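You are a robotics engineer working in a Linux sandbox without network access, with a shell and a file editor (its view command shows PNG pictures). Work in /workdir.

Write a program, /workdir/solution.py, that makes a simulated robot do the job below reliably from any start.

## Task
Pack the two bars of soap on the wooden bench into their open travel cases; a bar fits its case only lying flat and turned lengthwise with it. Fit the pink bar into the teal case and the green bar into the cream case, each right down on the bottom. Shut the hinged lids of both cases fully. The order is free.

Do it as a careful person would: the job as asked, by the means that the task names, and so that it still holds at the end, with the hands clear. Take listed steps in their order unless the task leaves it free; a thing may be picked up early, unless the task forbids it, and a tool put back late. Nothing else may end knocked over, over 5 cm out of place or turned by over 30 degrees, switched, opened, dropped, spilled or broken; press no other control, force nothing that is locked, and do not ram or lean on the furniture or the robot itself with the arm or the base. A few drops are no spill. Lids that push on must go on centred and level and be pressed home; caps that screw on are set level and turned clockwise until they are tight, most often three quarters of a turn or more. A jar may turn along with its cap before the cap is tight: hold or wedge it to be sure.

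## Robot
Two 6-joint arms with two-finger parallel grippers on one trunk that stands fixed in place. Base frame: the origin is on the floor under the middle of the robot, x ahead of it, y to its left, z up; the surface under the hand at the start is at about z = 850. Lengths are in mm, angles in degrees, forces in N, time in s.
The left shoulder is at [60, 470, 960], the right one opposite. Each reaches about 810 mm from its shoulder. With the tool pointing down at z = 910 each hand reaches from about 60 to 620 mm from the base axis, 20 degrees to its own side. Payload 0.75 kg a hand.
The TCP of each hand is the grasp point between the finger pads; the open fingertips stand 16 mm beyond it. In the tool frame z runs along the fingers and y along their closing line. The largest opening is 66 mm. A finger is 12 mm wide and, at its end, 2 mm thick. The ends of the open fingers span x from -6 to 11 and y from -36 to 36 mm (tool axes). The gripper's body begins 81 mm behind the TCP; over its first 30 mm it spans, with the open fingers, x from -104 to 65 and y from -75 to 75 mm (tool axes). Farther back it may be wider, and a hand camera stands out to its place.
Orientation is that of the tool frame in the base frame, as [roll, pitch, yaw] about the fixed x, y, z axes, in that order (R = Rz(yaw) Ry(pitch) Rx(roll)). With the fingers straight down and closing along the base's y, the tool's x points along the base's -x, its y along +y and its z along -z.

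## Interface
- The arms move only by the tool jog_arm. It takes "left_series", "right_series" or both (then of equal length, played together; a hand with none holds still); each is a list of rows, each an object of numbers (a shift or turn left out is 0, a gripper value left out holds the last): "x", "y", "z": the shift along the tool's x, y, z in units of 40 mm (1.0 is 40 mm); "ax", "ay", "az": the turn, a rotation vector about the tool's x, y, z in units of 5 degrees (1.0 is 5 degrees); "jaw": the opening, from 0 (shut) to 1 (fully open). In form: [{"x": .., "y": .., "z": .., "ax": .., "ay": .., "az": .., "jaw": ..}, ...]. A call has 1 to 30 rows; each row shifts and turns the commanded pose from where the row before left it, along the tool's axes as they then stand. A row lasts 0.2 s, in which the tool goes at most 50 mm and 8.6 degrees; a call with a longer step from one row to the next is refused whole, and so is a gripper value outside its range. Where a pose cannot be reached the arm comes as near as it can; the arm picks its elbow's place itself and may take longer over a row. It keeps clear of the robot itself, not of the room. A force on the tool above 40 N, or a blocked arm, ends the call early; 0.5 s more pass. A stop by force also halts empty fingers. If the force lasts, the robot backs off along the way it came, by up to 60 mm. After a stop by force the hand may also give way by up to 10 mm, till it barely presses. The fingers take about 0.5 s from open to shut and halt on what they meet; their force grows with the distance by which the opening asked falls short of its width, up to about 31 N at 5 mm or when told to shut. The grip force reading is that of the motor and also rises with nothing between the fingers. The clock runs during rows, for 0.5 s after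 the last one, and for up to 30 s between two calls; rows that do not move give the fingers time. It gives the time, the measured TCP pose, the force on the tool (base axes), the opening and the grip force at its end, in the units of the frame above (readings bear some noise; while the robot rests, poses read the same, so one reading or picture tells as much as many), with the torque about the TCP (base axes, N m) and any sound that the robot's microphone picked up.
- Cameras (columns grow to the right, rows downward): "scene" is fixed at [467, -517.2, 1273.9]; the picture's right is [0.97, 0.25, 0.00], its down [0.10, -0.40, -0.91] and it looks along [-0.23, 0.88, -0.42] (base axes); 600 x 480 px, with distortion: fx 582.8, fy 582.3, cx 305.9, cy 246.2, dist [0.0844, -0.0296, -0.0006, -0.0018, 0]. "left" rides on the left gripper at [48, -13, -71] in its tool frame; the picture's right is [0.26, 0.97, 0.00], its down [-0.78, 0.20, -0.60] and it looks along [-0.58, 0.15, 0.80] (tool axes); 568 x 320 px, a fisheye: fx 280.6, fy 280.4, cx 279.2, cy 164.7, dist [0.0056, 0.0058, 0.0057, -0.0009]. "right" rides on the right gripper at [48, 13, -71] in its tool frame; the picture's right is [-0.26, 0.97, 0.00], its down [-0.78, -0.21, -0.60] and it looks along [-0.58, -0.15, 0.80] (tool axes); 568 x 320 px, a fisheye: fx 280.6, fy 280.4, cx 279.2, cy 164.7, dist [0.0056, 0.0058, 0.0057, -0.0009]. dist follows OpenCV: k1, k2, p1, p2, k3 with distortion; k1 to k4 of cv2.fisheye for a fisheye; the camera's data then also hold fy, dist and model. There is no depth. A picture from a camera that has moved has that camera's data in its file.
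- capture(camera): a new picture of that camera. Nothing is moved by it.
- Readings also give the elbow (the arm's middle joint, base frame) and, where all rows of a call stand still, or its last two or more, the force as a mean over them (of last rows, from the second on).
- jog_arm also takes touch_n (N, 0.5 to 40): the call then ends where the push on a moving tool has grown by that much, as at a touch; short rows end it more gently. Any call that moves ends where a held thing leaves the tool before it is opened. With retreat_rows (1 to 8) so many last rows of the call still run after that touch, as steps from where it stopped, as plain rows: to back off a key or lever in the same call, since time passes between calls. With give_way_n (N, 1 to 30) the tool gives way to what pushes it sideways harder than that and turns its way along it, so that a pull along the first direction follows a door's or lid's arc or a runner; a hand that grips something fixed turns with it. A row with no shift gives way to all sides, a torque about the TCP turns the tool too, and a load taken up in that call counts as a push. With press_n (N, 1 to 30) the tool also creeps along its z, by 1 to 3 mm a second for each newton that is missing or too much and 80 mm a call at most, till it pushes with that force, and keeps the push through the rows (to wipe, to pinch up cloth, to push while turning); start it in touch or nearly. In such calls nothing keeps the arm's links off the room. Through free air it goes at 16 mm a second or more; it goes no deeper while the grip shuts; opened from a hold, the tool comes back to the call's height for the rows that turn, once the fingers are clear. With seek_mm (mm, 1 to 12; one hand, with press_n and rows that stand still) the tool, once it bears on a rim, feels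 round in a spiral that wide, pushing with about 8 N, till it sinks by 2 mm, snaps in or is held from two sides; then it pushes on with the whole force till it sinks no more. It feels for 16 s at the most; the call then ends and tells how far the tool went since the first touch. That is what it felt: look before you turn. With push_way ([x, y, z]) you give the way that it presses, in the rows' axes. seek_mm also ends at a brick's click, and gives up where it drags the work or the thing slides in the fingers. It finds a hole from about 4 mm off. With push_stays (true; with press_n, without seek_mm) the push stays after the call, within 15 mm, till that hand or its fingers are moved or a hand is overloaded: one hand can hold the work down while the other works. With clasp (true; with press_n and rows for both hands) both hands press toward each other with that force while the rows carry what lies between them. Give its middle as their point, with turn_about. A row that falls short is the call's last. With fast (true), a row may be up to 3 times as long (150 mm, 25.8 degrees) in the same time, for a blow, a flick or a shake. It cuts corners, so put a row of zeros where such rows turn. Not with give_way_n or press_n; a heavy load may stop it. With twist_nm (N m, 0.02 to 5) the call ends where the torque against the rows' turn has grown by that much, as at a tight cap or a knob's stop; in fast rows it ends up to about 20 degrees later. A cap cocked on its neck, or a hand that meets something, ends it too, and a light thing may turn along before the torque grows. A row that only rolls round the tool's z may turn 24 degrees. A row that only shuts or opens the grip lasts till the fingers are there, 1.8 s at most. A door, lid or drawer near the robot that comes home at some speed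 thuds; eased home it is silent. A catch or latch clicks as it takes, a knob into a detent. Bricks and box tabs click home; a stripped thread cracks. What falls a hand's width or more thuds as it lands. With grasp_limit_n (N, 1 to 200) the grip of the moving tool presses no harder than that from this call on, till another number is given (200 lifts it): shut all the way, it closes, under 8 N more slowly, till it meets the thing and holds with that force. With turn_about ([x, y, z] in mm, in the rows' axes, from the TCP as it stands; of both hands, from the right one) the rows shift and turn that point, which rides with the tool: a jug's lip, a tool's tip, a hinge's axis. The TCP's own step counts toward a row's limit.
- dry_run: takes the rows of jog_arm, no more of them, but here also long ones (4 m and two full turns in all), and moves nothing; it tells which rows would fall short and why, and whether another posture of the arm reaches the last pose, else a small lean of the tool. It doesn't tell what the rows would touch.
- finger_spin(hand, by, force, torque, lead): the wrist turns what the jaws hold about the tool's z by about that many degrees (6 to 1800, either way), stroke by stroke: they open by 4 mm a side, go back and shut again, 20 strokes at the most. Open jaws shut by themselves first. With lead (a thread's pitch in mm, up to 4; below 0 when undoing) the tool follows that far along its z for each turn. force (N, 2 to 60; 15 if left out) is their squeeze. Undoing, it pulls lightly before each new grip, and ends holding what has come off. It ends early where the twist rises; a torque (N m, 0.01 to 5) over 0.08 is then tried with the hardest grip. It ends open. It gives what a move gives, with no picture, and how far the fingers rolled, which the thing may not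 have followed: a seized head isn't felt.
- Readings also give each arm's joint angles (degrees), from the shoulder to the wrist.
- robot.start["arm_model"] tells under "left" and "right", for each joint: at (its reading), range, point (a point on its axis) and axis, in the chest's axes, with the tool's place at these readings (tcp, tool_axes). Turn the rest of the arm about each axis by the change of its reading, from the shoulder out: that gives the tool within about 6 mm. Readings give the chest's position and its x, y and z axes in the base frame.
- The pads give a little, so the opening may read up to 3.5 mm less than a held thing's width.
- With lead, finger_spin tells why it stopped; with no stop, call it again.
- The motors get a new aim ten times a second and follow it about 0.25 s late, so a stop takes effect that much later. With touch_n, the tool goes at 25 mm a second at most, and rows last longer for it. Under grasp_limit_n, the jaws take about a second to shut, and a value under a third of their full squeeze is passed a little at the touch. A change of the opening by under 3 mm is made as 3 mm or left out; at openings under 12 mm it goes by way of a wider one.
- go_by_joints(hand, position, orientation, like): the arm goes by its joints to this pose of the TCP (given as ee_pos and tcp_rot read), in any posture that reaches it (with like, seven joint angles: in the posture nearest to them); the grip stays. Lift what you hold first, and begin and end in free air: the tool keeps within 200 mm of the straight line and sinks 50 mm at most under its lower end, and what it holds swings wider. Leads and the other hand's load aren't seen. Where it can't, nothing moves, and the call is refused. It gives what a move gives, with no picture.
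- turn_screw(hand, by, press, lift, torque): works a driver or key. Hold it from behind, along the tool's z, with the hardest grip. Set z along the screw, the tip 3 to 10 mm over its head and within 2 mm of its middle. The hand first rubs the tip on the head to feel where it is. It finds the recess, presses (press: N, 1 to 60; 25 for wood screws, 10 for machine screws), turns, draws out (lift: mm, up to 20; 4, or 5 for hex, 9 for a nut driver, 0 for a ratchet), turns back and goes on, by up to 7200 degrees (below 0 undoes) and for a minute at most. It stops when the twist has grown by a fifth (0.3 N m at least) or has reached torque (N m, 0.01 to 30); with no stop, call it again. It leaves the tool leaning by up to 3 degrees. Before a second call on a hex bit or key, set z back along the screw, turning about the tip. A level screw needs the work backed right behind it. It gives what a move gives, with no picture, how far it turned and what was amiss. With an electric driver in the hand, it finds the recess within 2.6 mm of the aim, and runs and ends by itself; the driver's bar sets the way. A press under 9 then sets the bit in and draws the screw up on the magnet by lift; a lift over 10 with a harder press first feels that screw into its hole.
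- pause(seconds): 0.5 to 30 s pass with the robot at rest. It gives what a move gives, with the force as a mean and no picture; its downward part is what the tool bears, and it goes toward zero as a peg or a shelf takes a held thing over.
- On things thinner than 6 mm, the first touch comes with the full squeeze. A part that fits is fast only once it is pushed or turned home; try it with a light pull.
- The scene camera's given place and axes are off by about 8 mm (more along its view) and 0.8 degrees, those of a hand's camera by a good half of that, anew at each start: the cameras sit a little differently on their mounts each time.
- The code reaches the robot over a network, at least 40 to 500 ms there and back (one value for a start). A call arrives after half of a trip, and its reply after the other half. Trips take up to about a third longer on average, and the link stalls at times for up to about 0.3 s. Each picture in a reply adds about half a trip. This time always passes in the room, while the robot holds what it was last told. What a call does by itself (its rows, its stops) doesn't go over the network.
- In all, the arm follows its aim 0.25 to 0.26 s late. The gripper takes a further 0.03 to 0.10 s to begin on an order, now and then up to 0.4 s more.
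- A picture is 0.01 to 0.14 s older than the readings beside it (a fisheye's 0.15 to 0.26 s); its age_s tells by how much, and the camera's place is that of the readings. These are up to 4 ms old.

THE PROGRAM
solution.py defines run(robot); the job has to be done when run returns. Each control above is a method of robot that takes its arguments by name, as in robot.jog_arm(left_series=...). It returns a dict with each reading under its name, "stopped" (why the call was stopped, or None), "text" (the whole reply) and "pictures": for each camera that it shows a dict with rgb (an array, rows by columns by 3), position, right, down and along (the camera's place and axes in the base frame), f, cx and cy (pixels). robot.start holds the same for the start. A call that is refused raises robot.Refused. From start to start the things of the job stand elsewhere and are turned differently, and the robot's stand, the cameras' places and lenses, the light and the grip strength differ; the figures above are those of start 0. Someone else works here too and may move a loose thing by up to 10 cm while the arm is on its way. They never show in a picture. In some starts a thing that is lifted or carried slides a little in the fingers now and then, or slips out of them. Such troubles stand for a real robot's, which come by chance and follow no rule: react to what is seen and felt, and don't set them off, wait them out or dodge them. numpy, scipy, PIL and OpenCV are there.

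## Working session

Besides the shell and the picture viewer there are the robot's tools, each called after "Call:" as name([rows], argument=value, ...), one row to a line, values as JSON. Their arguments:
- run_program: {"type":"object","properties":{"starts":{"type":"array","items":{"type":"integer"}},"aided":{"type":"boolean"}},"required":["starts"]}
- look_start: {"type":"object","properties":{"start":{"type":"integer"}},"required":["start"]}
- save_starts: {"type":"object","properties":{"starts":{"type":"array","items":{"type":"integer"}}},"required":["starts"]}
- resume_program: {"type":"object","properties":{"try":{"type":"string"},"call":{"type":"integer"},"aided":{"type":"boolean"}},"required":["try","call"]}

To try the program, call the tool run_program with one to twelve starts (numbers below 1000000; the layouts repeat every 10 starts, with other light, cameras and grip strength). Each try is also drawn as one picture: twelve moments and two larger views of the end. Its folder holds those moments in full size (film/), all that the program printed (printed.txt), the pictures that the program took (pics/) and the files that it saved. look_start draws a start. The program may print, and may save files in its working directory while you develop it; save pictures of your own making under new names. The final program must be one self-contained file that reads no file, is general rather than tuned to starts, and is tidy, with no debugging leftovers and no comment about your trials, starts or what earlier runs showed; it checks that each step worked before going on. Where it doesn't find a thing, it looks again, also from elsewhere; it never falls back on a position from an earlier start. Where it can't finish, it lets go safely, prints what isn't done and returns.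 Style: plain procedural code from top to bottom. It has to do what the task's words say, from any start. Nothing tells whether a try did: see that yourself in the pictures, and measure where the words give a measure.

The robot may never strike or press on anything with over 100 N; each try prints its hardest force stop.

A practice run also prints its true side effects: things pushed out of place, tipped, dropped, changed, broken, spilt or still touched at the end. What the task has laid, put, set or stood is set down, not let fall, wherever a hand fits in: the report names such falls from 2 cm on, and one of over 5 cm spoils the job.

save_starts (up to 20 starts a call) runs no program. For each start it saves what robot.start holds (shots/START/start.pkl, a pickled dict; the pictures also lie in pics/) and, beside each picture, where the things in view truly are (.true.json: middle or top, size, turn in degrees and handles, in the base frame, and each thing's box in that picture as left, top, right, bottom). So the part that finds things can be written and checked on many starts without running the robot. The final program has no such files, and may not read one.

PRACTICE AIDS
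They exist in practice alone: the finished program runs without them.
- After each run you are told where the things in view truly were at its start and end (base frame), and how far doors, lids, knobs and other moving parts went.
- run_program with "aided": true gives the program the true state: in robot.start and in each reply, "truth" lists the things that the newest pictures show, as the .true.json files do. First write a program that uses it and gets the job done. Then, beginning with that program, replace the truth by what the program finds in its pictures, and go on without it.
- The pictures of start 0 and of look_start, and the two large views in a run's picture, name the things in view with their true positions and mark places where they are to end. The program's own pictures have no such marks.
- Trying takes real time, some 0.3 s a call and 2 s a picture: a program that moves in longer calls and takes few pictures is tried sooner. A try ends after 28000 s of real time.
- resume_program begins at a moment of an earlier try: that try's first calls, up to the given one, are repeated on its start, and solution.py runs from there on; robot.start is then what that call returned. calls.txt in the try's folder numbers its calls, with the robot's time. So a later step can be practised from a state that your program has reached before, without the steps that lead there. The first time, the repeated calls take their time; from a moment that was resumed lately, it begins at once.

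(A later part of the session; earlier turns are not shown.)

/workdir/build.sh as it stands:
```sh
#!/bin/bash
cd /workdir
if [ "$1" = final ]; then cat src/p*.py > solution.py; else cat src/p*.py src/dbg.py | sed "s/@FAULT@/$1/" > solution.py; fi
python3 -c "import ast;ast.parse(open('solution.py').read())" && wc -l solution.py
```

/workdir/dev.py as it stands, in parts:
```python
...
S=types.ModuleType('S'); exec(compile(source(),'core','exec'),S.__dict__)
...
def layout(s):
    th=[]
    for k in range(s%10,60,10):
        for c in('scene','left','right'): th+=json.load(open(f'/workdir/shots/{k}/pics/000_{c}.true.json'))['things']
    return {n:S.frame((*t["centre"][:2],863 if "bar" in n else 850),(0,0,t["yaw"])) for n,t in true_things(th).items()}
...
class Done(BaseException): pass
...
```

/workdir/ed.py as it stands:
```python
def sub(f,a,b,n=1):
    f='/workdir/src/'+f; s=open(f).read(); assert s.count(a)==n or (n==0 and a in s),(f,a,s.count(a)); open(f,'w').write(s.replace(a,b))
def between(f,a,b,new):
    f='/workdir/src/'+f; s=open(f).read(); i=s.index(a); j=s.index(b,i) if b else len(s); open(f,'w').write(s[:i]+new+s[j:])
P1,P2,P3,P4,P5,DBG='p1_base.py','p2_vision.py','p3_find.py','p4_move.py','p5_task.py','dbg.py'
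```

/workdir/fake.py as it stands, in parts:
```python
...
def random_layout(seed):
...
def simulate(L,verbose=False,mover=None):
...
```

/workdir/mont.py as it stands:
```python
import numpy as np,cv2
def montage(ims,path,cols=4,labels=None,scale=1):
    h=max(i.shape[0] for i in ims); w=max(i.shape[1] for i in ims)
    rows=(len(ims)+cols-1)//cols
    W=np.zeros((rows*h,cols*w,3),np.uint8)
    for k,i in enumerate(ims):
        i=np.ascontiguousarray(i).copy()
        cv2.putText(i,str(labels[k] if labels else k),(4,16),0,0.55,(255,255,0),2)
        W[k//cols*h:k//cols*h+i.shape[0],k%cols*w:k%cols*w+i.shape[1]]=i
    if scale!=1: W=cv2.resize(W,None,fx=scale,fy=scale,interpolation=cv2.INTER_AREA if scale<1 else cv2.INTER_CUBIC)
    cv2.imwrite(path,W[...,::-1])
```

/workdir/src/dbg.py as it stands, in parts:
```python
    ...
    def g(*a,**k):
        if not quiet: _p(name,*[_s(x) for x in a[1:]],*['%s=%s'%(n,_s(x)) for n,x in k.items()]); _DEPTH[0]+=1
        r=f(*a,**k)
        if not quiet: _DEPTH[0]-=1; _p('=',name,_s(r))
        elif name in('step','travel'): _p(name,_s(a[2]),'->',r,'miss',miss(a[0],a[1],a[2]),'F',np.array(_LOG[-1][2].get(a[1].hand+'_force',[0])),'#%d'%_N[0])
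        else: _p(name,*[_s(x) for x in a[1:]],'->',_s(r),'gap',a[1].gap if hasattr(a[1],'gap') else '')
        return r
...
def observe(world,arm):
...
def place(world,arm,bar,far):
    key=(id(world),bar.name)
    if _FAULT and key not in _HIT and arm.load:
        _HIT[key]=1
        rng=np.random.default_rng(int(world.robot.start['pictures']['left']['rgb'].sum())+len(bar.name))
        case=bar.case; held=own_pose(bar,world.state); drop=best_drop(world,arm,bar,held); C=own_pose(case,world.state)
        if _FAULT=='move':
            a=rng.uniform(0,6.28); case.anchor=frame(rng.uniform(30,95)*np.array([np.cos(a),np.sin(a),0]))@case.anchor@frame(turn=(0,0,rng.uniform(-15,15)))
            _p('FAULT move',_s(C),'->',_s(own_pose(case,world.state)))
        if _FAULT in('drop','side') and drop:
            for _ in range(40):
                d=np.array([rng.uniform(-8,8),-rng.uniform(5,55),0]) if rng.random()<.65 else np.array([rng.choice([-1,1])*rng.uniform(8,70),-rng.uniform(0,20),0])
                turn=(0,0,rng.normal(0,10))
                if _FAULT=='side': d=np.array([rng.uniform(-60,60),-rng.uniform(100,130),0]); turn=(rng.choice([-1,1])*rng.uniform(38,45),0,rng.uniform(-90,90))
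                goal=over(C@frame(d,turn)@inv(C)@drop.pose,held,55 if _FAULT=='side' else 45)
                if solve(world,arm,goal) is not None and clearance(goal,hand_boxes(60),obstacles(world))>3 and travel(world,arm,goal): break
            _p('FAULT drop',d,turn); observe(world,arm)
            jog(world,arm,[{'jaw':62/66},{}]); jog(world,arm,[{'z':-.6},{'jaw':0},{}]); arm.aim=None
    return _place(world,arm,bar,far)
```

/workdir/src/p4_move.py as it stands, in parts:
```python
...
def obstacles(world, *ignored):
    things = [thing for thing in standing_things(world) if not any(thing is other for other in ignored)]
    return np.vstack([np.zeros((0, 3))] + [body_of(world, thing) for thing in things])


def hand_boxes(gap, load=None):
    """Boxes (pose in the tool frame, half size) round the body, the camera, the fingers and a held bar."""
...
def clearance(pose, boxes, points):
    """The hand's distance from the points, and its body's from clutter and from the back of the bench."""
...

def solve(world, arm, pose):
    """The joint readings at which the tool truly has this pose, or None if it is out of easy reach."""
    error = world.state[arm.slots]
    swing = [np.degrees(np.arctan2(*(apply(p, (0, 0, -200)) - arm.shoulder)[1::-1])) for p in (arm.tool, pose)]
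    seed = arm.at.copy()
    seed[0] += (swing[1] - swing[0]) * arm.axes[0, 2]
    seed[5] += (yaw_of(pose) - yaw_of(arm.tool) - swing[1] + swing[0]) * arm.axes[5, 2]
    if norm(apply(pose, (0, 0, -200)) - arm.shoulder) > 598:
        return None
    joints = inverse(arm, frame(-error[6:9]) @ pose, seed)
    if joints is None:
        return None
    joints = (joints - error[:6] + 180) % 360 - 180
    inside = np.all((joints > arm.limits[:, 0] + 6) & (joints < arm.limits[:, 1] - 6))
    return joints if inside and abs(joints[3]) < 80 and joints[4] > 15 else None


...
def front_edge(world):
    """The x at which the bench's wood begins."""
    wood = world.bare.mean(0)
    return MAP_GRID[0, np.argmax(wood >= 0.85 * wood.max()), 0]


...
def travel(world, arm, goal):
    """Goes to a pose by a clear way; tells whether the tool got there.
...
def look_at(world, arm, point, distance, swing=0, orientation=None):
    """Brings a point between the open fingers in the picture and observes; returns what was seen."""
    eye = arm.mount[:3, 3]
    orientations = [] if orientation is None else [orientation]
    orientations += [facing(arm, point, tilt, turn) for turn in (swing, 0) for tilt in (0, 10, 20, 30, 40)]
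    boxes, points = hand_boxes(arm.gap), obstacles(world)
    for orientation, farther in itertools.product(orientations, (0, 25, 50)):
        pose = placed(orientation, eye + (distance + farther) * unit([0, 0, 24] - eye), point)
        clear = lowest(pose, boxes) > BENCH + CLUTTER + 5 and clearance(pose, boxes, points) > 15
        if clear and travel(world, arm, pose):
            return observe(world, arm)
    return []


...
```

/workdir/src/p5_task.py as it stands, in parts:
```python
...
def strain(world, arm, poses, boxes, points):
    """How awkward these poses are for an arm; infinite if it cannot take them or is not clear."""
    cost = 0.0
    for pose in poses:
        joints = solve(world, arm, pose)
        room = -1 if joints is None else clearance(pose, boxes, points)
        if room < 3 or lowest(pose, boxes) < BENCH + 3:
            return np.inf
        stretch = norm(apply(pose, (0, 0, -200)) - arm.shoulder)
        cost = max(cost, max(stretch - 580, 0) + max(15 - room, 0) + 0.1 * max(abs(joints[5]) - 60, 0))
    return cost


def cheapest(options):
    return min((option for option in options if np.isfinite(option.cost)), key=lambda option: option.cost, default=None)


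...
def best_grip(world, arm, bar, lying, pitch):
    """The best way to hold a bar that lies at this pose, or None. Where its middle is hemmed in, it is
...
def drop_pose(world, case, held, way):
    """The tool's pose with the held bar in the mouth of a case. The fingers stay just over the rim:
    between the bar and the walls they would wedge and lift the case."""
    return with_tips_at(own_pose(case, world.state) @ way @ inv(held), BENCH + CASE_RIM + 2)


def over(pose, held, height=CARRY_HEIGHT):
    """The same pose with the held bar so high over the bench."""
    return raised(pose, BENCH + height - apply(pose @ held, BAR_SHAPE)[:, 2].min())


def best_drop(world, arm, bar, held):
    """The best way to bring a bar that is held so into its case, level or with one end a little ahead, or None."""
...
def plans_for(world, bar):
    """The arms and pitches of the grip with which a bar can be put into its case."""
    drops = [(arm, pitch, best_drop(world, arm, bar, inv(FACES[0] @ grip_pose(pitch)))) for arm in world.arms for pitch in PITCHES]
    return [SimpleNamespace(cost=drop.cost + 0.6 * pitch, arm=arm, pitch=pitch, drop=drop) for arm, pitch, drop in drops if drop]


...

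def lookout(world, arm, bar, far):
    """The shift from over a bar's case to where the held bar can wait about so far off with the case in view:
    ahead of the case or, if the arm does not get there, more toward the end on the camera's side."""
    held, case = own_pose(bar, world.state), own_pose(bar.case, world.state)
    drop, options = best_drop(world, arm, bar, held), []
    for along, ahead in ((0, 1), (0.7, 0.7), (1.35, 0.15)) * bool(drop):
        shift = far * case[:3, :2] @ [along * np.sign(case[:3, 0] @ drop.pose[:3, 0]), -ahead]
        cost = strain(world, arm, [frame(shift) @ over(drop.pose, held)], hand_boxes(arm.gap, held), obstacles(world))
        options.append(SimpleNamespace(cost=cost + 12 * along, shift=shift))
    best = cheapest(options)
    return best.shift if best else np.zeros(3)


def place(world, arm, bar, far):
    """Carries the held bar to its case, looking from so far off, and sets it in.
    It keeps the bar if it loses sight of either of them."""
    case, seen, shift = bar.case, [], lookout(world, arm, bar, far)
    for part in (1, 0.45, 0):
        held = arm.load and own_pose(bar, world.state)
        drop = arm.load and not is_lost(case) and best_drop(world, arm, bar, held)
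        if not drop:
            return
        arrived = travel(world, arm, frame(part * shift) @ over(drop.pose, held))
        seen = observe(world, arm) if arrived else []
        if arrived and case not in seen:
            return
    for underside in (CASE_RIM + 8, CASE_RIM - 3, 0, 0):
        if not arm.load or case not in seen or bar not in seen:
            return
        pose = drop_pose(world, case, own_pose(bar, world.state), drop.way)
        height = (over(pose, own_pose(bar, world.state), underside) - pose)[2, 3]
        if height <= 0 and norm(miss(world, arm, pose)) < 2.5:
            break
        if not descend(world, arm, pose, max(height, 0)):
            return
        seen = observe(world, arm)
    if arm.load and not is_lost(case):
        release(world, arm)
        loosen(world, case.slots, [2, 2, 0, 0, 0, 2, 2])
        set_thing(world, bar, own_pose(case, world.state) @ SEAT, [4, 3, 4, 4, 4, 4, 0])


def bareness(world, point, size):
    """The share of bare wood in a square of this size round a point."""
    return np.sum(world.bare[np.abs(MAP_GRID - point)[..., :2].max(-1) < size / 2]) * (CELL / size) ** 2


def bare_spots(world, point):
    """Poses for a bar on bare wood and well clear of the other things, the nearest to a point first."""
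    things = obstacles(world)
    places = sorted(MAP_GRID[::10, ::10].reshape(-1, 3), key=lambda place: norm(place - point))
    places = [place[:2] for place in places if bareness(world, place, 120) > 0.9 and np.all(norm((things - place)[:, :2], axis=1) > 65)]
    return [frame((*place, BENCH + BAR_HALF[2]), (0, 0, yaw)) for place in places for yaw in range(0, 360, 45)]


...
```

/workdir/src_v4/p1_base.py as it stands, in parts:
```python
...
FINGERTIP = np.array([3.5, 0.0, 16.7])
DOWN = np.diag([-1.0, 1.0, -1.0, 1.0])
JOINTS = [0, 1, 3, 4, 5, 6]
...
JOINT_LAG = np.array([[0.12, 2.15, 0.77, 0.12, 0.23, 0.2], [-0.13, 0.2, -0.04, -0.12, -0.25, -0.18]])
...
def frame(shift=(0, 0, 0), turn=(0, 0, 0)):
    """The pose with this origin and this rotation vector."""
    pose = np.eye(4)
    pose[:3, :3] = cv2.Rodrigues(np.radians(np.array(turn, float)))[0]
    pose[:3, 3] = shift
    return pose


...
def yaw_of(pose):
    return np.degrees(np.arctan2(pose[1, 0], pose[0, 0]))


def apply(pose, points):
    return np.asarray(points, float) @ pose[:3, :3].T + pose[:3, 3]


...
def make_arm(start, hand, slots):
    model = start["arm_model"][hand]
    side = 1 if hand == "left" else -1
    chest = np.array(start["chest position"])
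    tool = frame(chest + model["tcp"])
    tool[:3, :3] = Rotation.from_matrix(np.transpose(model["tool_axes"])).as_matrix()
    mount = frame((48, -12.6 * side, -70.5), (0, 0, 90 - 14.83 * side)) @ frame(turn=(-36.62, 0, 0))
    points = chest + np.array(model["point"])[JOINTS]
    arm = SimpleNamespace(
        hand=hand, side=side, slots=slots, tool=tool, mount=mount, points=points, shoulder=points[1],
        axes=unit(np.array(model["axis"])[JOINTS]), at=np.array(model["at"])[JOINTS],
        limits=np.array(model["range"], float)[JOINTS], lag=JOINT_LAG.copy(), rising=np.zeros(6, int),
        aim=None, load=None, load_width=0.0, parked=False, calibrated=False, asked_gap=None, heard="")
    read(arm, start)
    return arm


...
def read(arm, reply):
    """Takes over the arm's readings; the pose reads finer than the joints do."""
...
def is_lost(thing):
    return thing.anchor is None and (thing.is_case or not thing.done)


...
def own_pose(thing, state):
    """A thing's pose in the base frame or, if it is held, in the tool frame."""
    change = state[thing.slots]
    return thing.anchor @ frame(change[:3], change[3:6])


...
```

```bash
cd /workdir && cat > e9.py <<'EOF'
from ed import *
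between(P5,'def lookout(','        seen = observe(world, arm) if arrived','''def lookout(world, arm, goal, far):
    """The best pose about so far from one over the case, at which the held bar leaves the case in view:
    ahead of the case or toward its end on the camera's side, and if possible over bare wood."""
    case, held = own_pose(arm.load.case, world.state), own_pose(arm.load, world.state)
    boxes, points, poses, costs = hand_boxes(arm.gap, held), obstacles(world), [goal], [100]
    for along, ahead in ((0, 1), (0.7, 0.7), (1.35, 0.15)):
        poses.append(frame(far * case[:3, :2] @ [along * np.sign(case[:3, 0] @ goal[:3, 0]), -ahead]) @ goal)
        costs.append(strain(world, arm, poses[-1:], boxes, points) + 12 * along - 0.6 * far * bareness(world, poses[-1][:3, 3], 70))
    return poses[np.argmin(costs)]


def place(world, arm, bar, far):
    """Carries the held bar to its case, looking from so far off, and sets it in.
    It keeps the bar if it loses sight of either of them."""
    case, seen = bar.case, []
    for distance in (far, 0.45 * far, 0):
        held = arm.load and own_pose(bar, world.state)
        drop = arm.load and not is_lost(case) and best_drop(world, arm, bar, held)
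        if not drop:
            return
        arrived = travel(world, arm, lookout(world, arm, over(drop.pose, held), distance))
''')
sub(P5,"            if arm.load and not is_lost(case):\n                place(world, arm, bar, far)\n","            place(world, arm, bar, far)\n")
s=open('src/p5_task.py').read()
i=s.index('def bareness('); j=s.index('def bare_spots('); b=s[i:j]; s=s[:i]+s[j:]
s=s.replace('def lookout(',b+'def lookout('); open('src/p5_task.py','w').write(s)
sub(DBG,"if solve(world,arm,goal) is not None and clearance","if (_FAULT!='side' or bareness(world,goal[:3,3],130)>.85) and solve(world,arm,goal) is not None and clearance")
sub(DBG,"d=np.array([rng.uniform(-60,60),-rng.uniform(100,130),0]);","d=np.array([rng.uniform(-160,160),-rng.uniform(-100,160),0]);")
sub(DBG,"for _ in range(40):","for _ in range(140):")
EOF
python3 e9.py && ./build.sh side && cat > a15.py <<'EOF'
from dev import *
import itertools
for run in '41 42 43 44 45 46 47 48 49 50'.split():
    snaps=pickle.load(open(f'runs/018_start{run}/snaps.pkl','rb')); done=set(); out=[]
    for call,hand,b in snaps:
        w=pickle.loads(b)
        for a in w.arms:
            if a.load and a.load.name not in done:
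                done.add(a.load.name); h=S.own_pose(a.load,w.state); g=S.over(S.best_drop(w,a,a.load,h).pose,h); C=S.own_pose(a.load.case,w.state)
                out.append(' '.join(str(np.round(S.apply(np.linalg.inv(C),p[:3,3])[:2]-S.apply(np.linalg.inv(C),g[:3,3])[:2]))+'%.2f'%S.bareness(w,p[:3,3],70) for p in [S.lookout(w,a,g,f) for f in(75,34)]))
    print(run,' | '.join(out),S.front_edge(w))
EOF
python3 a15.py
```

```text
1508 solution.py
41 [101. -11.]1.00 [  0. -34.]0.24 | [-52. -52.]0.91 [  0. -34.]0.47 236.0
42 [ -0. -75.]0.72 [  0. -34.]0.45 | [  0. -75.]0.79 [  0. -34.]0.94 236.0
43 [-52. -52.]0.89 [-24. -24.]0.30 | [  0. -75.]0.83 [  0. -34.]0.81 242.0
44 [  0. -75.]0.95 [  0. -34.]0.46 | [101. -11.]0.97 [ 24. -24.]0.92 230.0
45 [0. 0.]0.06 [  0. -34.]0.35 | [  0. -75.]1.01 [  0. -34.]1.00 278.0
46 [101. -11.]1.00 [ 24. -24.]0.24 | [  0. -75.]1.01 [  0. -34.]0.84 233.0
47 [  0. -75.]0.92 [  0. -34.]0.40 | [  0. -75.]0.97 [  0. -34.]0.68 239.0
48 [  0. -75.]0.95 [  0. -34.]0.42 | [101. -11.]0.99 [46. -5.]0.95 242.0
49 [-101.  -11.]0.80 [-46.  -5.]0.48 | [ -0. -75.]1.00 [  0. -34.]0.64 233.0
50 [ -0. -75.]1.06 [ -0. -34.]0.48 | [  0. -75.]0.97 [ -0. -34.]0.89 236.0
```

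```bash
cd /workdir && grep -A8 "place left pink" runs/018_start45/trace.txt | sed -E 's/ +/ /g' | cut -c1-200 | head -10; cat >> a15.py <<'EOF'
snaps=pickle.load(open(f'runs/018_start45/snaps.pkl','rb'))
w=[w for w in (pickle.loads(b) for _,_,b in snaps) if w.arms[0].load][0]; a=w.arms[0]
h=S.own_pose(a.load,w.state); g=S.over(S.best_drop(w,a,a.load,h).pose,h); C=S.own_pose(a.load.case,w.state)
for al,ah in((0,0),(0,1),(.7,.7),(1.35,.15)):
    p=S.frame(75*C[:3,:2]@[al*np.sign(C[:3,0]@g[:3,0]),-ah])@g; print(p[:3,3],S.solve(w,a,p),S.clearance(p,S.hand_boxes(a.gap,h),S.obstacles(w)),a.limits[:,0])
EOF
python3 a15.py | tail -4
```

```text
 place left pink bar 75
 travel [528.4 216.1 921.8]y8 -> True miss [-1.8 0.2 -3.5] F [-22.9 11.9 -5.6] #27
 obs9 #28 pink 0.83/0.96/0.2 | teal 0.30/0.92/2.5 | cream 0.46/0.70/3.6 held [ 0.1 -0. -3.2] [ 0.2 -0.1 0.1] gap 49.3 lid124.7 lid124.0 
 travel [528.3 217.3 921.5]y8 -> True miss [-0.8 1.2 -1.7] F [ 23.8 -12.8 0.2] #29
 obs10 #30 pink 0.83/0.98/0.2 | teal 0.32/0.77/0.8 | cream 0.46/0.75/2.1 held [ 0.1 -0. -3.3] [ 0.1 -0.1 0.1] gap 49.3 lid124.7 lid123.9 
 travel [527.8 217.5 921.4]y8 -> True miss [0.6 0.3 0.4] F [10.3 -6.1 -4. ] #31
 obs11 #32 pink 0.83/1.00/0.3 | teal 0.33/0.78/0.7 | cream 0.45/0.75/1.9 held [ 0.1 0.1 -3.1] [ 0.2 -0.7 -0.1] gap 49.3 lid124.7 lid123.8 
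 step [527.4 217.7 914.6]y8 -> True miss [-1. -0.3 -0.5] F [ 23.8 -14. 1. ] #33
 obs12 #34 pink 0.83/1.00/0.1 | teal 0.30/0.94/1.0 | cream 0.44/0.70/1.7 held [ 0.1 0. -3.2] [ 0.1 -0.6 -0.1] gap 49.3 lid124.6 lid123.8 
[528.75 215.94 922.67] [  29.39   39.6    56.67   -0.22   82.05 -144.39] 14.330893469900733 [-175. -104.    2. -175. -105. -175.]
[539.23 141.67 922.67] None 15.452168911328584 [-175. -104.    2. -175. -105. -175.]
[588.07 171.29 922.67] None -12.473239546957416 [-175. -104.    2. -175. -105. -175.]
[630.58 218.95 922.67] None -54.97900801038588 [-175. -104.    2. -175. -105. -175.]
```

Call:
run_program(starts=[52,55,56,57], aided=true)

```text
start 52: the program ran to its end; ended at 354 s after 184 calls; force stops 0; side effects: none; picture: runs/021_start52/film.png
truly, at the start (base frame, mm): soap bar middle [294.0, 272.0, 863.0], turned 84.0 degrees; soap case top [331.0, 71.0, 854.0], turned 102.0 degrees; soap case lid middle [278.0, 60.0, 905.0], turned to 125.3 degrees (shut 0.0, open 130.0); soap bar middle [312.0, -135.0, 863.0], turned 110.0 degrees; soap case top [415.0, -100.0, 854.0], turned -3.0 degrees; soap case lid middle [417.0, -46.0, 905.0], turned to 125.3 degrees (shut 0.0, open 130.0); soap case middle [331.0, 71.0, 865.0], turned 102.0 degrees; vitamin tablet middle [421.0, 130.0, 857.0], turned -90.0 degrees; vitamin tablet middle [421.0, 150.0, 857.0], turned -90.0 degrees; vitamin tablet middle [421.0, 110.0, 857.0], turned -90.0 degrees; tablet dish middle [432.0, 130.0, 857.0], turned -90.0 degrees; vitamin tablet middle [443.0, 130.0, 857.0], turned -90.0 degrees; vitamin tablet middle [443.0, 150.0, 857.0], turned -90.0 degrees; vitamin tablet middle [443.0, 110.0, 857.0], turned -90.0 degrees; yellow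 wednesday lid middle [520.0, 130.0, 872.0], turned to -0.0 degrees (shut 0.0, open 115.0); soap case middle [415.0, -100.0, 865.0], turned -3.0 degrees
truly, at the end (base frame, mm): soap bar middle [330.0, 72.0, 867.0], turned 102.0 degrees; soap case top [333.0, 71.0, 854.0], turned 102.0 degrees; soap case lid middle [333.0, 71.0, 884.0], turned to -0.0 degrees (shut 0.0, open 130.0); soap bar middle [416.0, -101.0, 867.0], turned -3.0 degrees; soap case top [415.0, -99.0, 854.0], turned -2.0 degrees; soap case lid middle [415.0, -100.0, 884.0], turned to -0.0 degrees (shut 0.0, open 130.0); rinse cup middle [560.0, -460.0, 893.0], turned -90.0 degrees; rechargeable battery middle [531.0, 535.0, 861.0], turned 180.0 degrees; nail brush middle [560.0, -350.0, 867.0], turned 5.0 degrees; rechargeable battery middle [552.0, 535.0, 861.0], turned 180.0 degrees; cell dish middle [562.0, 535.0, 858.0], turned -90.0 degrees; rechargeable battery middle [573.0, 535.0, 861.0], turned 180.0 degrees; sponge middle [560.0, -260.0, 866.0]; rechargeable battery middle [594.0, 535.0, 861.0], turned 180.0 degrees; vitamin tablet middle [421.0, 150.0, 857.0], turned -90.0 degrees; yellow monday lid middle [520.0, 190.0, 872.0], turned to -0.0 degrees (shut 0.0, open 115.0)
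truly, parts that move: soap case lid turns from 0 (shut) to 130 (open) degrees: 125.3 at the start, 125.3 to 125.3 on the way, 125.3 at the end; soap case lid turns from 0 (shut) to 130 (open) degrees: 125.3 at the start, -0 to 125.3 on the way, -0 at the end; yellow wednesday lid turns from 0 (shut) to 115 (open) degrees: -0 at the start, -0 to -0 on the way, -0 at the end; yellow sunday lid turns from 0 (shut) to 115 (open) degrees: -0 at the start, -0 to -0 on the way, -0 at the end; yellow saturday lid turns from 0 (shut) to 115 (open) degrees: -0 at the start, -0 to -0 on the way, -0 at the end; yellow monday lid turns from 0 (shut) to 115 (open) degrees: -0 at the start, -0 to -0 on the way, -0 at the end; yellow thursday lid turns from 0 (shut) to 115 (open) degrees: -0 at the start, -0 to -0 on the way, -0 at the end; yellow friday lid turns from 0 (shut) to 115 (open) degrees: -0 at the start, -0 to -0 on the way, -0 at the end
cpu 24 calls 184 clock 354.0

start 55: the program ran to its end; ended at 727 s after 458 calls; force stops 0; side effects: none; picture: runs/021_start55/film.png
truly, at the start (base frame, mm): soap bar middle [390.0, 311.0, 863.0], turned -154.0 degrees; soap case top [535.0, 209.0, 854.0], turned 7.0 degrees; soap case lid middle [528.0, 262.0, 905.0], turned to 125.3 degrees (shut 0.0, open 130.0); soap bar middle [450.0, -44.0, 863.0], turned 157.0 degrees; soap case lid middle [523.0, 48.0, 905.0], turned to 125.3 degrees (shut 0.0, open 130.0); soap case middle [481.0, 82.0, 865.0], turned -129.0 degrees; soap case middle [535.0, 209.0, 865.0], turned 7.0 degrees; vitamin tablet middle [584.0, 279.0, 857.0], turned -90.0 degrees; vitamin tablet middle [584.0, 299.0, 857.0], turned -90.0 degrees; vitamin tablet middle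 [584.0, 319.0, 857.0], turned -90.0 degrees; tablet dish middle [595.0, 299.0, 857.0], turned -90.0 degrees; vitamin tablet middle [606.0, 279.0, 857.0], turned -90.0 degrees; vitamin tablet middle [606.0, 299.0, 857.0], turned -90.0 degrees; vitamin tablet middle [606.0, 319.0, 857.0], turned -90.0 degrees; sponge middle [610.0, -260.0, 866.0]; yellow thursday lid middle [683.0, 269.0, 872.0], turned to -0.0 degrees (shut 0.0, open 115.0)
truly, at the end (base frame, mm): soap bar middle [535.0, 210.0, 867.0], turned -171.0 degrees; soap case top [535.0, 209.0, 854.0], turned 7.0 degrees; soap case lid middle [535.0, 209.0, 884.0], turned to -0.0 degrees (shut 0.0, open 130.0); soap bar middle [495.0, 87.0, 867.0], turned -135.0 degrees; soap case top [494.0, 85.0, 854.0], turned -134.0 degrees; soap case lid middle [494.0, 86.0, 884.0], turned to -0.0 degrees (shut 0.0, open 130.0); rinse cup middle [610.0, -460.0, 893.0], turned -90.0 degrees; rechargeable battery middle [581.0, 535.0, 861.0], turned 180.0 degrees; rechargeable battery middle [602.0, 535.0, 861.0], turned 180.0 degrees; vitamin tablet middle [584.0, 319.0, 857.0], turned -90.0 degrees; nail brush middle [610.0, -350.0, 867.0], turned 5.0 degrees; vitamin tablet middle [584.0, 299.0, 857.0], turned -90.0 degrees; cell dish middle [612.0, 535.0, 858.0], turned -90.0 degrees; vitamin tablet middle [584.0, 279.0, 857.0], turned -90.0 degrees; rechargeable battery middle [623.0, 535.0, 861.0], turned 180.0 degrees; vitamin tablet middle [606.0, 319.0, 857.0], turned -90.0 degrees
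truly, parts that move: soap case lid turns from 0 (shut) to 130 (open) degrees: 125.3 at the start, -0 to 125.7 on the way, -0 at the end; soap case lid turns from 0 (shut) to 130 (open) degrees: 125.3 at the start, 125.3 to 125.3 on the way, 125.3 at the end; yellow thursday lid turns from 0 (shut) to 115 (open) degrees: -0 at the start, -0 to -0 on the way, -0 at the end; crusher lever turns from 0 (shut) to 85 (open) degrees: 85 at the start, 85 to 85 on the way, 85 at the end; yellow friday lid turns from 0 (shut) to 115 (open) degrees: -0 at the start, -0 to -0 on the way, -0 at the end; first aid drawer slides from 0 (shut) to 328 (open) mm: 0 at the start, 0 to 0 on the way, 0 at the end; yellow sunday lid turns from 0 (shut) to 115 (open) degrees: -0 at the start, -0 to -0 on the way, -0 at the end; soap case lid turns from 0 (shut) to 130 (open) degrees: 129.9 at the start, 129.9 to 129.9 on the way, 129.9 at the end
STOPPED #116 stopped in row 8 (right hand): the held thing left the tool; the commanded pose is now the measured one
STOPPED #146 stopped in row 8 (left hand): the held thing left the tool; the commanded pose is now the measured one
cpu 65 calls 458 clock 727.2

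start 56: the program ran to its end; ended at 389 s after 222 calls; force stops 0; side effects: none; picture: runs/021_start56/film.png
truly, at the start (base frame, mm): soap bar middle [345.0, 292.0, 863.0], turned 134.0 degrees; soap case top [460.0, 42.0, 854.0], turned 88.0 degrees; soap case lid middle [406.0, 44.0, 905.0], turned to 125.3 degrees (shut 0.0, open 130.0); soap bar middle [313.0, -197.0, 863.0], turned 56.0 degrees; soap case top [433.0, -107.0, 854.0], turned -83.0 degrees; soap case lid middle [486.0, -101.0, 905.0], turned to 125.3 degrees (shut 0.0, open 130.0); soap case middle [433.0, -107.0, 865.0], turned -83.0 degrees; soap case middle [460.0, 42.0, 865.0], turned 88.0 degrees; sponge middle [560.0, -260.0, 866.0]; crusher lever middle [655.0, -100.0, 968.0], turned to 85.0 degrees (shut 0.0, open 85.0); vitamin tablet middle [534.0, 59.0, 857.0], turned -90.0 degrees; vitamin tablet middle [534.0, 99.0, 857.0], turned -90.0 degrees; vitamin tablet middle [534.0, 79.0, 857.0], turned -90.0 degrees; vitamin tablet middle [556.0, 59.0, 857.0], turned -90.0 degrees; tablet dish middle [545.0, 79.0, 857.0], turned -90.0 degrees; vitamin tablet middle [556.0, 99.0, 857.0], turned -90.0 degrees
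truly, at the end (base frame, mm): soap bar middle [460.0, 42.0, 867.0], turned -93.0 degrees; soap case top [459.0, 42.0, 854.0], turned 88.0 degrees; soap case lid middle [460.0, 42.0, 884.0], turned to -0.0 degrees (shut 0.0, open 130.0); soap bar middle [424.0, -107.0, 867.0], turned -84.0 degrees; soap case top [424.0, -108.0, 854.0], turned -85.0 degrees; soap case lid middle [424.0, -108.0, 884.0], turned to -0.0 degrees (shut 0.0, open 130.0); rinse cup middle [560.0, -460.0, 893.0], turned -90.0 degrees; rechargeable battery middle [531.0, 535.0, 861.0], turned 180.0 degrees; rechargeable battery middle [552.0, 535.0, 861.0], turned 180.0 degrees; nail brush middle [560.0, -350.0, 867.0], turned 5.0 degrees; cell dish middle [562.0, 535.0, 858.0], turned -90.0 degrees; rechargeable battery middle [573.0, 535.0, 861.0], turned 180.0 degrees; rechargeable battery middle [594.0, 535.0, 861.0], turned 180.0 degrees; sponge middle [561.0, -260.0, 866.0]; measuring jug middle [571.0, 701.0, 913.0], turned -30.0 degrees; soap case middle [424.0, -108.0, 865.0], turned -85.0 degrees
truly, parts that move: soap case lid turns from 0 (shut) to 130 (open) degrees: 125.3 at the start, 125.3 to 125.3 on the way, 125.3 at the end; soap case lid turns from 0 (shut) to 130 (open) degrees: 125.3 at the start, 125.3 to 125.3 on the way, 125.3 at the end; crusher lever turns from 0 (shut) to 85 (open) degrees: 85 at the start, 85 to 85 on the way, 85 at the end; yellow sunday lid turns from 0 (shut) to 115 (open) degrees: -0 at the start, -0 to -0 on the way, -0 at the end; travel drawer slides from 0 (shut) to 328 (open) mm: 0 at the start, 0 to 0 on the way, 0 at the end; yellow wednesday lid turns from 0 (shut) to 115 (open) degrees: -0 at the start, -0 to -0 on the way, -0 at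 the end; yellow tuesday lid turns from 0 (shut) to 115 (open) degrees: -0 at the start, -0 to -0 on the way, -0 at the end; first aid drawer slides from 0 (shut) to 328 (open) mm: 0 at the start, 0 to 0 on the way, 0 at the end
cpu 42 calls 222 clock 389.2

start 57: the program ran to its end; ended at 356 s after 219 calls; force stops 0; side effects: none; picture: runs/021_start57/film.png
truly, at the start (base frame, mm): soap bar middle [291.0, 217.0, 863.0], turned 166.0 degrees; soap case top [357.0, 74.0, 854.0], turned -149.0 degrees; soap case lid middle [385.0, 28.0, 905.0], turned to 125.3 degrees (shut 0.0, open 130.0); soap bar middle [313.0, -262.0, 863.0], turned 31.0 degrees; soap case top [337.0, -104.0, 854.0], turned 21.0 degrees; soap case lid middle [317.0, -54.0, 905.0], turned to 125.3 degrees (shut 0.0, open 130.0); soap case middle [357.0, 74.0, 865.0], turned -149.0 degrees; vitamin tablet middle [491.0, 130.0, 857.0], turned -90.0 degrees; vitamin tablet middle [491.0, 150.0, 857.0], turned -90.0 degrees; vitamin tablet middle [491.0, 110.0, 857.0], turned -90.0 degrees; soap case middle [337.0, -104.0, 865.0], turned 21.0 degrees; tablet dish middle [502.0, 130.0, 857.0], turned -90.0 degrees; vitamin tablet middle [513.0, 130.0, 857.0], turned -90.0 degrees; vitamin tablet middle [513.0, 150.0, 857.0], turned -90.0 degrees; vitamin tablet middle [513.0, 110.0, 857.0], turned -90.0 degrees; yellow wednesday lid middle [590.0, 130.0, 872.0], turned to -0.0 degrees (shut 0.0, open 115.0)
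truly, at the end (base frame, mm): soap bar middle [360.0, 70.0, 867.0], turned -150.0 degrees; soap case top [358.0, 72.0, 854.0], turned -150.0 degrees; soap case lid middle [358.0, 72.0, 884.0], turned to -0.0 degrees (shut 0.0, open 130.0); soap bar middle [324.0, -75.0, 867.0], turned 8.0 degrees; soap case top [324.0, -74.0, 854.0], turned 8.0 degrees; soap case lid middle [324.0, -74.0, 884.0], turned to 0.1 degrees (shut 0.0, open 130.0); rinse cup middle [560.0, -460.0, 893.0], turned -90.0 degrees; nail brush middle [560.0, -350.0, 867.0], turned 5.0 degrees; sponge middle [560.0, -260.0, 866.0]; vitamin tablet middle [491.0, 150.0, 857.0], turned -90.0 degrees; vitamin tablet middle [513.0, 150.0, 857.0], turned -90.0 degrees; vitamin tablet middle [491.0, 130.0, 857.0], turned -90.0 degrees; soap case middle [324.0, -74.0, 865.0], turned 8.0 degrees
truly, parts that move: soap case lid turns from 0 (shut) to 130 (open) degrees: 125.3 at the start, 125.3 to 125.3 on the way, 125.3 at the end; soap case lid turns from 0 (shut) to 130 (open) degrees: 125.3 at the start, 125.3 to 125.3 on the way, 125.3 at the end; yellow wednesday lid turns from 0 (shut) to 115 (open) degrees: -0 at the start, -0 to -0 on the way, -0 at the end; crusher lever turns from 0 (shut) to 85 (open) degrees: 85 at the start, 85 to 85 on the way, 85 at the end; yellow sunday lid turns from 0 (shut) to 115 (open) degrees: -0 at the start, -0 to -0 on the way, -0 at the end; yellow saturday lid turns from 0 (shut) to 115 (open) degrees: -0 at the start, -0 to -0 on the way, -0 at the end; first aid drawer slides from 0 (shut) to 328 (open) mm: 0 at the start, 0 to 0 on the way, 0 at the end; yellow monday lid turns from 0 (shut) to 115 (open) degrees: -0 at the start, -0 to -0 on the way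, -0 at the end
STOPPED #28 stopped in row 6 (left hand): the held thing left the tool; the commanded pose is now the measured one
cpu 35 calls 219 clock 356.0
```

```bash
cd /workdir && cat > tr2.sh <<'EOF'
#!/bin/bash
grep -E "transfer (pink|green)|^ pick|= pick False|FAULT|STOPPED|^SEATED|lay_down (left|right)|^nudge|^shut|FOUND (pink|green)|place (left|right)|CRASH" runs/$1/trace.txt | sed -E 's/ +/ /g; s/TRUE.*//; s/REL.*//; s/ BAR.*//; s/lid[-0-9.]+//g; s/\[ /[/g; s/obs([0-9]+) #[0-9]+ .*(FOUND (pink|green)[^|]*).*/obs\1 \2/; s/stopped in row ([0-9]+) \((.*) hand\): (.{20}).*/row \1 \2 \3/' | cut -c1-120 | sed -n "${2:-1},${3:-9999}p"
EOF
chmod +x tr2.sh; ./tr2.sh 021_start55 20 110 | grep -v ^transfer
```

```text
 pick right green bar [-5.3 0. 16.8]y180 pitch 30 gap 66 drop True
 STOPPED #116 row 8 right the held thing left 
 = pick False
 obs39 FOUND green [446.7 -46.6 861.1]y159 [1.4 -1.9]  
SEATED False [126.1 61.2 12.7] [0.4 -0.2 -65.4]
 pick left green bar [5.3 -0. 16.8]y-0 pitch 30 gap 66 drop True
 STOPPED #146 row 8 left the held thing left 
 FAULT drop [-38. -149.6 0. ] (np.float64(44.006799599687156), 0, 68.95689839051562)
 place left green bar 75
 place left green bar 55
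 place left green bar 95
 obs50 FOUND green [390.2 20.6 862. ]y125 [0.2 -0.2]  
SEATED False [117.3 -26.7 13.2] [0.1 0.3 -78.9]
 pick left green bar [0.9 -0. 16.4]y-0 pitch 15 gap 66 drop True
 = pick False
 obs58 FOUND green [371.9 -52.7 863.4]y125 [-0.7 -0. ]  
SEATED False [182.2 13.1 12.4] [-0.2 -0.7 -78.8]
 pick left green bar [0.9 -0. 16.4]y-0 pitch 15 gap 66 drop True
 place left green bar 75
 place left green bar 55
 place left green bar 95
 lay_down left
 obs69 FOUND green [380.5 31.3 863.2]y45 [2.1 0.3]  
SEATED False [116.2 -39.8 13.4] [0.9 0.1 0.1]
 pick left green bar [-0.5 0. 15.9]y-0 pitch 10 gap 66 drop True
 place left green bar 75
 place left green bar 55
 place left green bar 95
 lay_down left
 obs82 FOUND green [412. 144.4 860.1]y0 [0.1 0.2]  
SEATED False [13.7 -97.2 12.5] [-0.1 -0.3 45.8]
 pick left green bar [0.5 0. 15.9]y180 pitch 10 gap 66 drop True
 place left green bar 75
 place left green bar 55
 place left green bar 95
 lay_down left
 obs94 FOUND green [351.9 209.2 861. ]y1 [-0.3 1.7]  
SEATED False [9.4 -184.7 12.4] [0.1 0.2 45.5]
 pick left green bar [2. 0. 15.4]y180 pitch 5 gap 66 drop True
 place left green bar 75
 place left green bar 55
 place left green bar 95
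 lay_down left
 obs106 FOUND green [350.6 119.9 861.8]y0 [1. 0.8] 
SEATED False [74. -123.2 13. ] [0.6 -0.1 45.8]
 pick left green bar [2. 0. 15.4]y180 pitch 5 gap 66 drop True
 place left green bar 75
 place left green bar 55
 place left green bar 95
 lay_down left
 obs119 FOUND green [406. 212. 862.]y1 [-0.4 -0.2]  
SEATED False [-30.2 -147.8 13.3] [0.5 -0.4 45.2]
 pick left green bar [2. 0. 15.4]y180 pitch 5 gap 66 drop True
 place left green bar 75
 place left green bar 55
 place left green bar 95
 lay_down left
 obs132 FOUND green [380.3 119.9 861.9]y0 [0.9 0.4] 
SEATED False [53.4 -102.2 12.9] [0.7 -0.4 45.4]
 pick left green bar [2. 0. 15.4]y180 pitch 5 gap 66 drop True
 place left green bar 75
 place left green bar 55
 place left green bar 95
SEATED True [-1.5 -0.3 17. ] [1.8 1.4 -0.9]
shut green bar
shut green bar
```

```bash
cd /workdir && awk '/obs69 /,/obs82 /' runs/021_start55/trace.txt | sed -E 's/ +/ /g; s/TRUE.*//; s/ BAR.*//; s/\[ /[/g; s/ F \[.*\]//' | grep -v -E "set_gap|locate|^ ?= " | cut -c1-200 | sed -n '14,42p'
```

```text
 obs73 #216 teal 1.00/0.97/1.7 | cream 1.00/0.92/1.5 | green 0.42/1.00/0.3 lid-0.6 lid130.2
 pick left green bar [-0.5 0. 15.9]y-0 pitch 10 gap 66 drop True
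 travel [411.9 75.3 953.3]y46 -> True miss [0.9 0.9 0.6] #217
 obs74 #218 cream 0.35/0.99/1.6 | green 1.00/1.00/0.7 lid130.3
 travel [380.6 30.4 924.2]y46 -> True miss [-0.5 -0.5 0.5] #219
 obs75 #220 green 0.69/1.00/1.5
 step [380.4 30.6 907.3]y45 -> True miss [-1.5 -0.4 -1.9] #221
 obs76 #222 green 0.73/1.00/1.2
 step [380.1 30.7 891.3]y45 -> True miss [0.1 0.2 0.9] #223
 obs77 #224 green 0.78/0.98/1.0
 step [379.9 30.8 879.3]y45 -> True miss [-0.3 0.4 -0.6] #225
 lift left
 step [379.9 30.9 923.5]y45 -> True miss [0.1 -0.4 -2.7] #227
 obs78 #228 green 0.67/0.99/0.5 held [-0.3 0.1 -1.7] [0.1 -9.9 0. ] gap 49.2 
 place left green bar 75
 travel [436.9 139.3 923.3]y-134 -> True miss [-0.7 -0.6 -0.5] #230
 obs79 #231 green 0.67/0.76/0.5 | teal 0.42/1.00/0.9 | cream 0.18/0.96/2.0 held [-0.1 0.2 -1.8] [-0.2 -9.2 0.6] gap 49.2 lid-0.6 lid130.3 
 lift left
 step [436.6 138.3 923.6]y-134 -> True miss [-0.3 0.4 0.2] #232
 place left green bar 55
 lift left
 step [436.3 138.7 923.6]y-134 -> True miss [0.1 -0.1 0.9] #233
 place left green bar 95
 lift left
 step [436.4 138.6 923.6]y-134 -> True miss [0.4 0.5 -2.6] #234
 lay_down left
 travel [409.1 150.2 923.3]y1 -> True miss [-0.2 -1.4 1.4] #236
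 obs80 #237 green 0.67/1.00/0.6 | cream 0.14/0.99/0.8 held [-0.3 0.2 -1.8] [0. -9.7 0.1] gap 49.2 lid130.3 
 step [408.6 148.5 888.5]y0 -> True miss [0.4 -0.5 1.5] #238
```

```bash
cd /workdir && cat > a16.py <<'EOF'
from dev import *
from numpy.linalg import inv,norm
import itertools
snaps=pickle.load(open('runs/021_start55/snaps.pkl','rb'))
for i in (79,80):
    w=pickle.loads(snaps[i][2]); a=w.arms[0]; bar=a.load; h=S.own_pose(bar,w.state); print(i,S.own_pose(bar.case,w.state)[:3,3],w.state[a.slots])
    for turn,slope in itertools.product((0,180),(0,10,-10)):
        p=S.drop_pose(w,bar.case,h,S.frame(turn=(0,0,turn))@S.frame(turn=(0,slope,0)))
        for q in(p,S.over(p,h)):
            print(turn,slope,'stretch %.0f'%norm(S.apply(q,(0,0,-200))-a.shoulder),S.solve(w,a,q),'%.1f'%S.clearance(q,S.hand_boxes(50),S.obstacles(w,bar,bar.case)),end=' | ')
        print()
w=pickle.loads(snaps[74][2]); bar=w.things['green bar']
print([(p.arm.hand,p.pitch,round(p.cost)) for p in S.plans_for(w,bar)])
L=S.own_pose(bar,w.state); print([(p.pitch,(lambda g:g and round(g.cost))(S.best_grip(w,p.arm,bar,L,p.pitch))) for p in S.plans_for(w,bar)])
EOF
python3 a16.py
```

```text
79 [490.08  86.5  850.  ] [-0.59  0.06  0.35  0.54  1.82  0.29  0.58  0.24  1.71 -8.27  4.97  1.2  -0.42 -0.39 -0.05]
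0 0 stretch 591 [ 45.75  52.73  36.63 -10.42  88.42  90.48] 44.7 | 0 0 stretch 597 [ 45.75  53.26  31.16 -10.46  93.29  89.63] 44.7 | 
0 10 stretch 591 [ 49.36  53.46  36.81 -20.37  88.92  94.11] 50.2 | 0 10 stretch 598 [ 49.36  53.96  30.64 -20.49  94.26  92.18] 60.1 | 
0 -10 stretch 592 [42.03 53.04 35.7  -0.41 88.91 86.82] 31.7 | 0 -10 stretch 600 None 31.7 | 
180 0 stretch 595 [ 39.04  54.49  33.25   9.28  91.14 -95.77] 44.7 | 180 0 stretch 601 None 58.9 | 
180 10 stretch 598 [ 35.49  56.88  30.19  19.13  93.87 -98.32] 29.2 | 180 10 stretch 604 None 43.7 | 
180 -10 stretch 593 [ 42.74  53.27  35.28  -0.67  89.35 -92.48] 52.5 | 180 -10 stretch 600 None 67.2 | 
80 [490.06  86.51 850.  ] [-0.57  0.06  0.28  0.49  1.76  0.46  0.59  0.25  1.68 -8.27  4.97  1.17 -0.42 -0.4  -0.06]
0 0 stretch 592 [45.45 53.23 35.68 -9.68 89.25 90.44] 43.5 | 0 0 stretch 598 None 43.5 | 
0 10 stretch 592 [ 49.07  53.88  35.94 -19.62  89.65  94.01] 51.3 | 0 10 stretch 599 None 58.7 | 
0 -10 stretch 594 [41.74 53.64 34.62  0.3  89.87 86.88] 30.7 | 0 -10 stretch 601 None 30.7 | 
180 0 stretch 594 [ 39.28  53.8   34.59   8.68  90.21 -95.33] 45.5 | 180 0 stretch 599 None 60.3 | 
180 10 stretch 596 [ 35.71  56.03  31.79  18.54  92.82 -98.06] 31.6 | 180 10 stretch 603 None 45.4 | 
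180 -10 stretch 592 [ 42.98  52.7   36.43  -1.29  88.57 -91.9 ] 53.3 | 180 -10 stretch 599 None 67.5 | 
[('left', 10, 27), ('left', 15, 29), ('left', 20, 32), ('left', 25, 35), ('left', 30, 39), ('left', 35, 42), ('right', 25, 73), ('right', 30, 55), ('right', 35, 38)]
[(10, 3), (15, 3), (20, 3), (25, 4), (30, 10), (35, 73), (25, 0), (30, 4), (35, 67)]
```

```bash
cd /workdir && cat > e10.py <<'EOF'
from ed import *
sub(P1,'''        limits=np.array(model["range"], float)[JOINTS], lag=JOINT_LAG.copy(), rising=np.zeros(6, int),
''','''        limits=limits, lag=JOINT_LAG.copy(), rising=np.zeros(6, int),
''')
sub(P1,'''    arm = SimpleNamespace(
        hand=hand''','''    limits = np.array(model["range"], float)[JOINTS] + [6, -6]
    limits[3], limits[4, 0] = (-80, 80), 15
    arm = SimpleNamespace(
        hand=hand''')
sub(P4,'''def solve(world, arm, pose):''','''def stretch_of(arm, pose):
    """The wrist's distance from the shoulder."""
    return norm(apply(pose, WRIST) - arm.shoulder)


def slack_of(arm, joints):
    """How far the joints are from their limits."""
    return np.min((joints[:, None] - arm.limits) * [1, -1])


def solve(world, arm, pose):''')
sub(P4,"apply(p, (0, 0, -200)) - arm.shoulder","apply(p, WRIST) - arm.shoulder")
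sub(P4,"    if norm(apply(pose, (0, 0, -200)) - arm.shoulder) > 598:\n","    if stretch_of(arm, pose) > EASY_STRETCH + 23:\n")
sub(P4,'''    inside = np.all((joints > arm.limits[:, 0] + 6) & (joints < arm.limits[:, 1] - 6))
    return joints if inside and abs(joints[3]) < 80 and joints[4] > 15 else None
''','''    return joints if slack_of(arm, joints) > 0 else None
''')
sub(P1,"DOWN = np.diag","WRIST = np.array([0.0, 0.0, -200.0])\nEASY_STRETCH = 580.0\nDOWN = np.diag")
sub(P4,"        if clear and travel(world, arm, pose):","        if clear and stretch_of(arm, pose) < EASY_STRETCH + 15 and travel(world, arm, pose):")
sub(P5,'''        stretch = norm(apply(pose, (0, 0, -200)) - arm.shoulder)
        cost = max(cost, max(stretch - 580, 0) + max(15 - room, 0) + 0.1 * max(abs(joints[5]) - 60, 0))
''','''        stretch = stretch_of(arm, pose) - EASY_STRETCH
        excess = [stretch, 4 * (stretch - 14), 15 - room, 4 * (6 - room), 0.1 * (abs(joints[5]) - 60), 4 * (4 - slack_of(arm, joints))]
        cost = max(cost, np.maximum(excess, 0).sum())
''')
between(P5,'def lookout(','def place(','''def lookout(world, arm, goal, far):
    """The best pose about so far from one over the case, at which the held bar leaves the case in view, or None:
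    ahead of the case or toward its end on the camera's side, and if possible over bare wood."""
    case, held = own_pose(arm.load.case, world.state), own_pose(arm.load, world.state)
    boxes, points, options = hand_boxes(arm.gap, held), obstacles(world), []
    for along, ahead in ((0, 1), (0.7, 0.7), (1.35, 0.15)):
        pose = frame(far * case[:3, :2] @ [along * np.sign(case[:3, 0] @ goal[:3, 0]), -ahead]) @ goal
        cost = strain(world, arm, [pose], boxes, points) + 12 * along - 0.6 * far * bareness(world, pose[:3, 3], 70)
        options.append(SimpleNamespace(cost=cost, pose=pose))
    best = cheapest(options)
    return best and best.pose


''')
sub(P5,'''        arrived = travel(world, arm, lookout(world, arm, over(drop.pose, held), distance))
''','''        goal = lookout(world, arm, over(drop.pose, held), distance) if distance else over(drop.pose, held)
        arrived = goal is not None and travel(world, arm, goal)
''')
EOF
python3 e10.py && python3 a16.py | tail -2; time python3 fake.py 0 80 | cut -c1-170
```

```text
[('left', 0, 40), ('left', 5, 41), ('left', 10, 41), ('left', 15, 42), ('left', 20, 44), ('left', 25, 47), ('left', 30, 51), ('left', 35, 55), ('right', 25, 87), ('right', 30, 59), ('right', 35, 42)]
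[(0, 2), (5, 2), (10, 3), (15, 3), (20, 3), (25, 4), (30, 10), (35, 73), (25, 0), (30, 4), (35, 67)]
6 FAIL pink bar is not in the teal case. teal case is not shut.  top 45 front 313 cpu 53 trans*1 lay_d*1 trans*1 lay_d*1 trans*1 lay_d*1 trans*1 lay_d*1 trans*1 lay_d*1 t
24 ok top 45 front 340 cpu 23 trans*1 lay_d*1 trans*1 shut*6 trans*1 shut*4 g339,-206,81 p391,342,-112 c493,-101,-102 t533,61,-127
26 ok top 102 front 350 cpu 14 trans*1 shut*2 trans*1 lay_d*1 trans*1 shut*2 g354,-198,82 p404,378,155 c457,61,162 t443,206,-122
33 FAIL green bar is not in the cream case. cream case is not shut.  top 45 front 270 cpu 56 trans*1 shut*2 trans*1 lay_d*1 trans*1 lay_d*1 trans*1 lay_d*1 trans*1 lay_d*
43 ok top 45 front 372 cpu 8 trans*1 shut*2 trans*1 lay_d*1 trans*1 shut*2 g380,-199,33 p371,449,159 c527,41,179 t477,261,-167
59 ok top 45 front 380 cpu 7 trans*1 lay_d*1 trans*1 shut*2 trans*1 shut*2 g429,-226,156 p380,239,-26 c432,-108,74 t546,76,-140
64 ok top 100 front 348 cpu 12 trans*1 shut*2 trans*1 lay_d*1 trans*1 shut*2 g395,-88,118 p348,414,-169 c456,47,140 t439,235,-169
73 ok top 45 front 280 cpu 8 trans*1 shut*2 trans*1 lay_d*1 trans*1 shut*2 g279,-150,-166 p329,275,8 c433,54,-36 t381,181,140
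79 FAIL cream case is not shut.  top 46 front 332 cpu 5 trans*1 shut*2 trans*1 shut*15 g403,-83,1 p332,444,163 c523,56,-93 t523,207,126
ok 77 plain 71 high 2 of 80
real	5m12.941s
user	10m14.815s
sys	0m5.121s
```

```bash
cd /workdir && cat > fk4.py <<'EOF'
from fake import *
seed=int(sys.argv[1]); L=layout(seed) if seed<10 else random_layout(seed)
T=[]
def s(x):
    if isinstance(x,np.ndarray): return str(x[:3,3].round())+'y%.0f'%S.yaw_of(x) if x.shape==(4,4) else str(x)
    if isinstance(x,types.SimpleNamespace): return getattr(x,'name',None) or getattr(x,'hand',None) or 'cost %.0f'%x.cost
    return '' if callable(x) else str(x)[:20]
def wrap(n):
    f=getattr(S,n)
    def g(w,*a,**k):
        r=f(w,*a,**k); T.append(' '.join([n,*map(s,a),'->',s(r)]))
        if len(T)>int(sys.argv[3]): raise Done()
        return r
    setattr(S,n,g)
for n in sys.argv[2].split(','): wrap(n)
try: simulate(L)
except Done: pass
print('\n'.join(T))
EOF
python3 fk4.py 6 lookout,place,pick,lift 12; python3 fk4.py 33 lookout,place,pick,lift 16 | tail -10
```

```text
lift left -> True
pick pink bar cost 9 -> True
lookout left [460.  43. 924.]y88 75 -> [475. 144. 924.]y88
place left pink bar 75 -> None
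lift left -> True
lookout left [460.  43. 924.]y88 55 -> [471. 117. 924.]y88
place left pink bar 55 -> None
lift left -> True
lookout left [460.  43. 924.]y88 95 -> [479. 171. 924.]y88
place left pink bar 95 -> None
lift left -> True
lift left -> True
pick pink bar cost 10 -> True
lift right -> True
pick green bar cost 28 -> True
lookout right [435. -13. 925.]y-57 75 -> [500. -91. 925.]y-57
place right green bar 75 -> None
lift right -> True
lookout right [435. -13. 925.]y-57 55 -> [483. -70. 925.]y-57
place right green bar 55 -> None
lift right -> True
lookout right [435. -13. 925.]y-57 95 -> [ 518. -112.  925.]y-57
place right green bar 95 -> None
```

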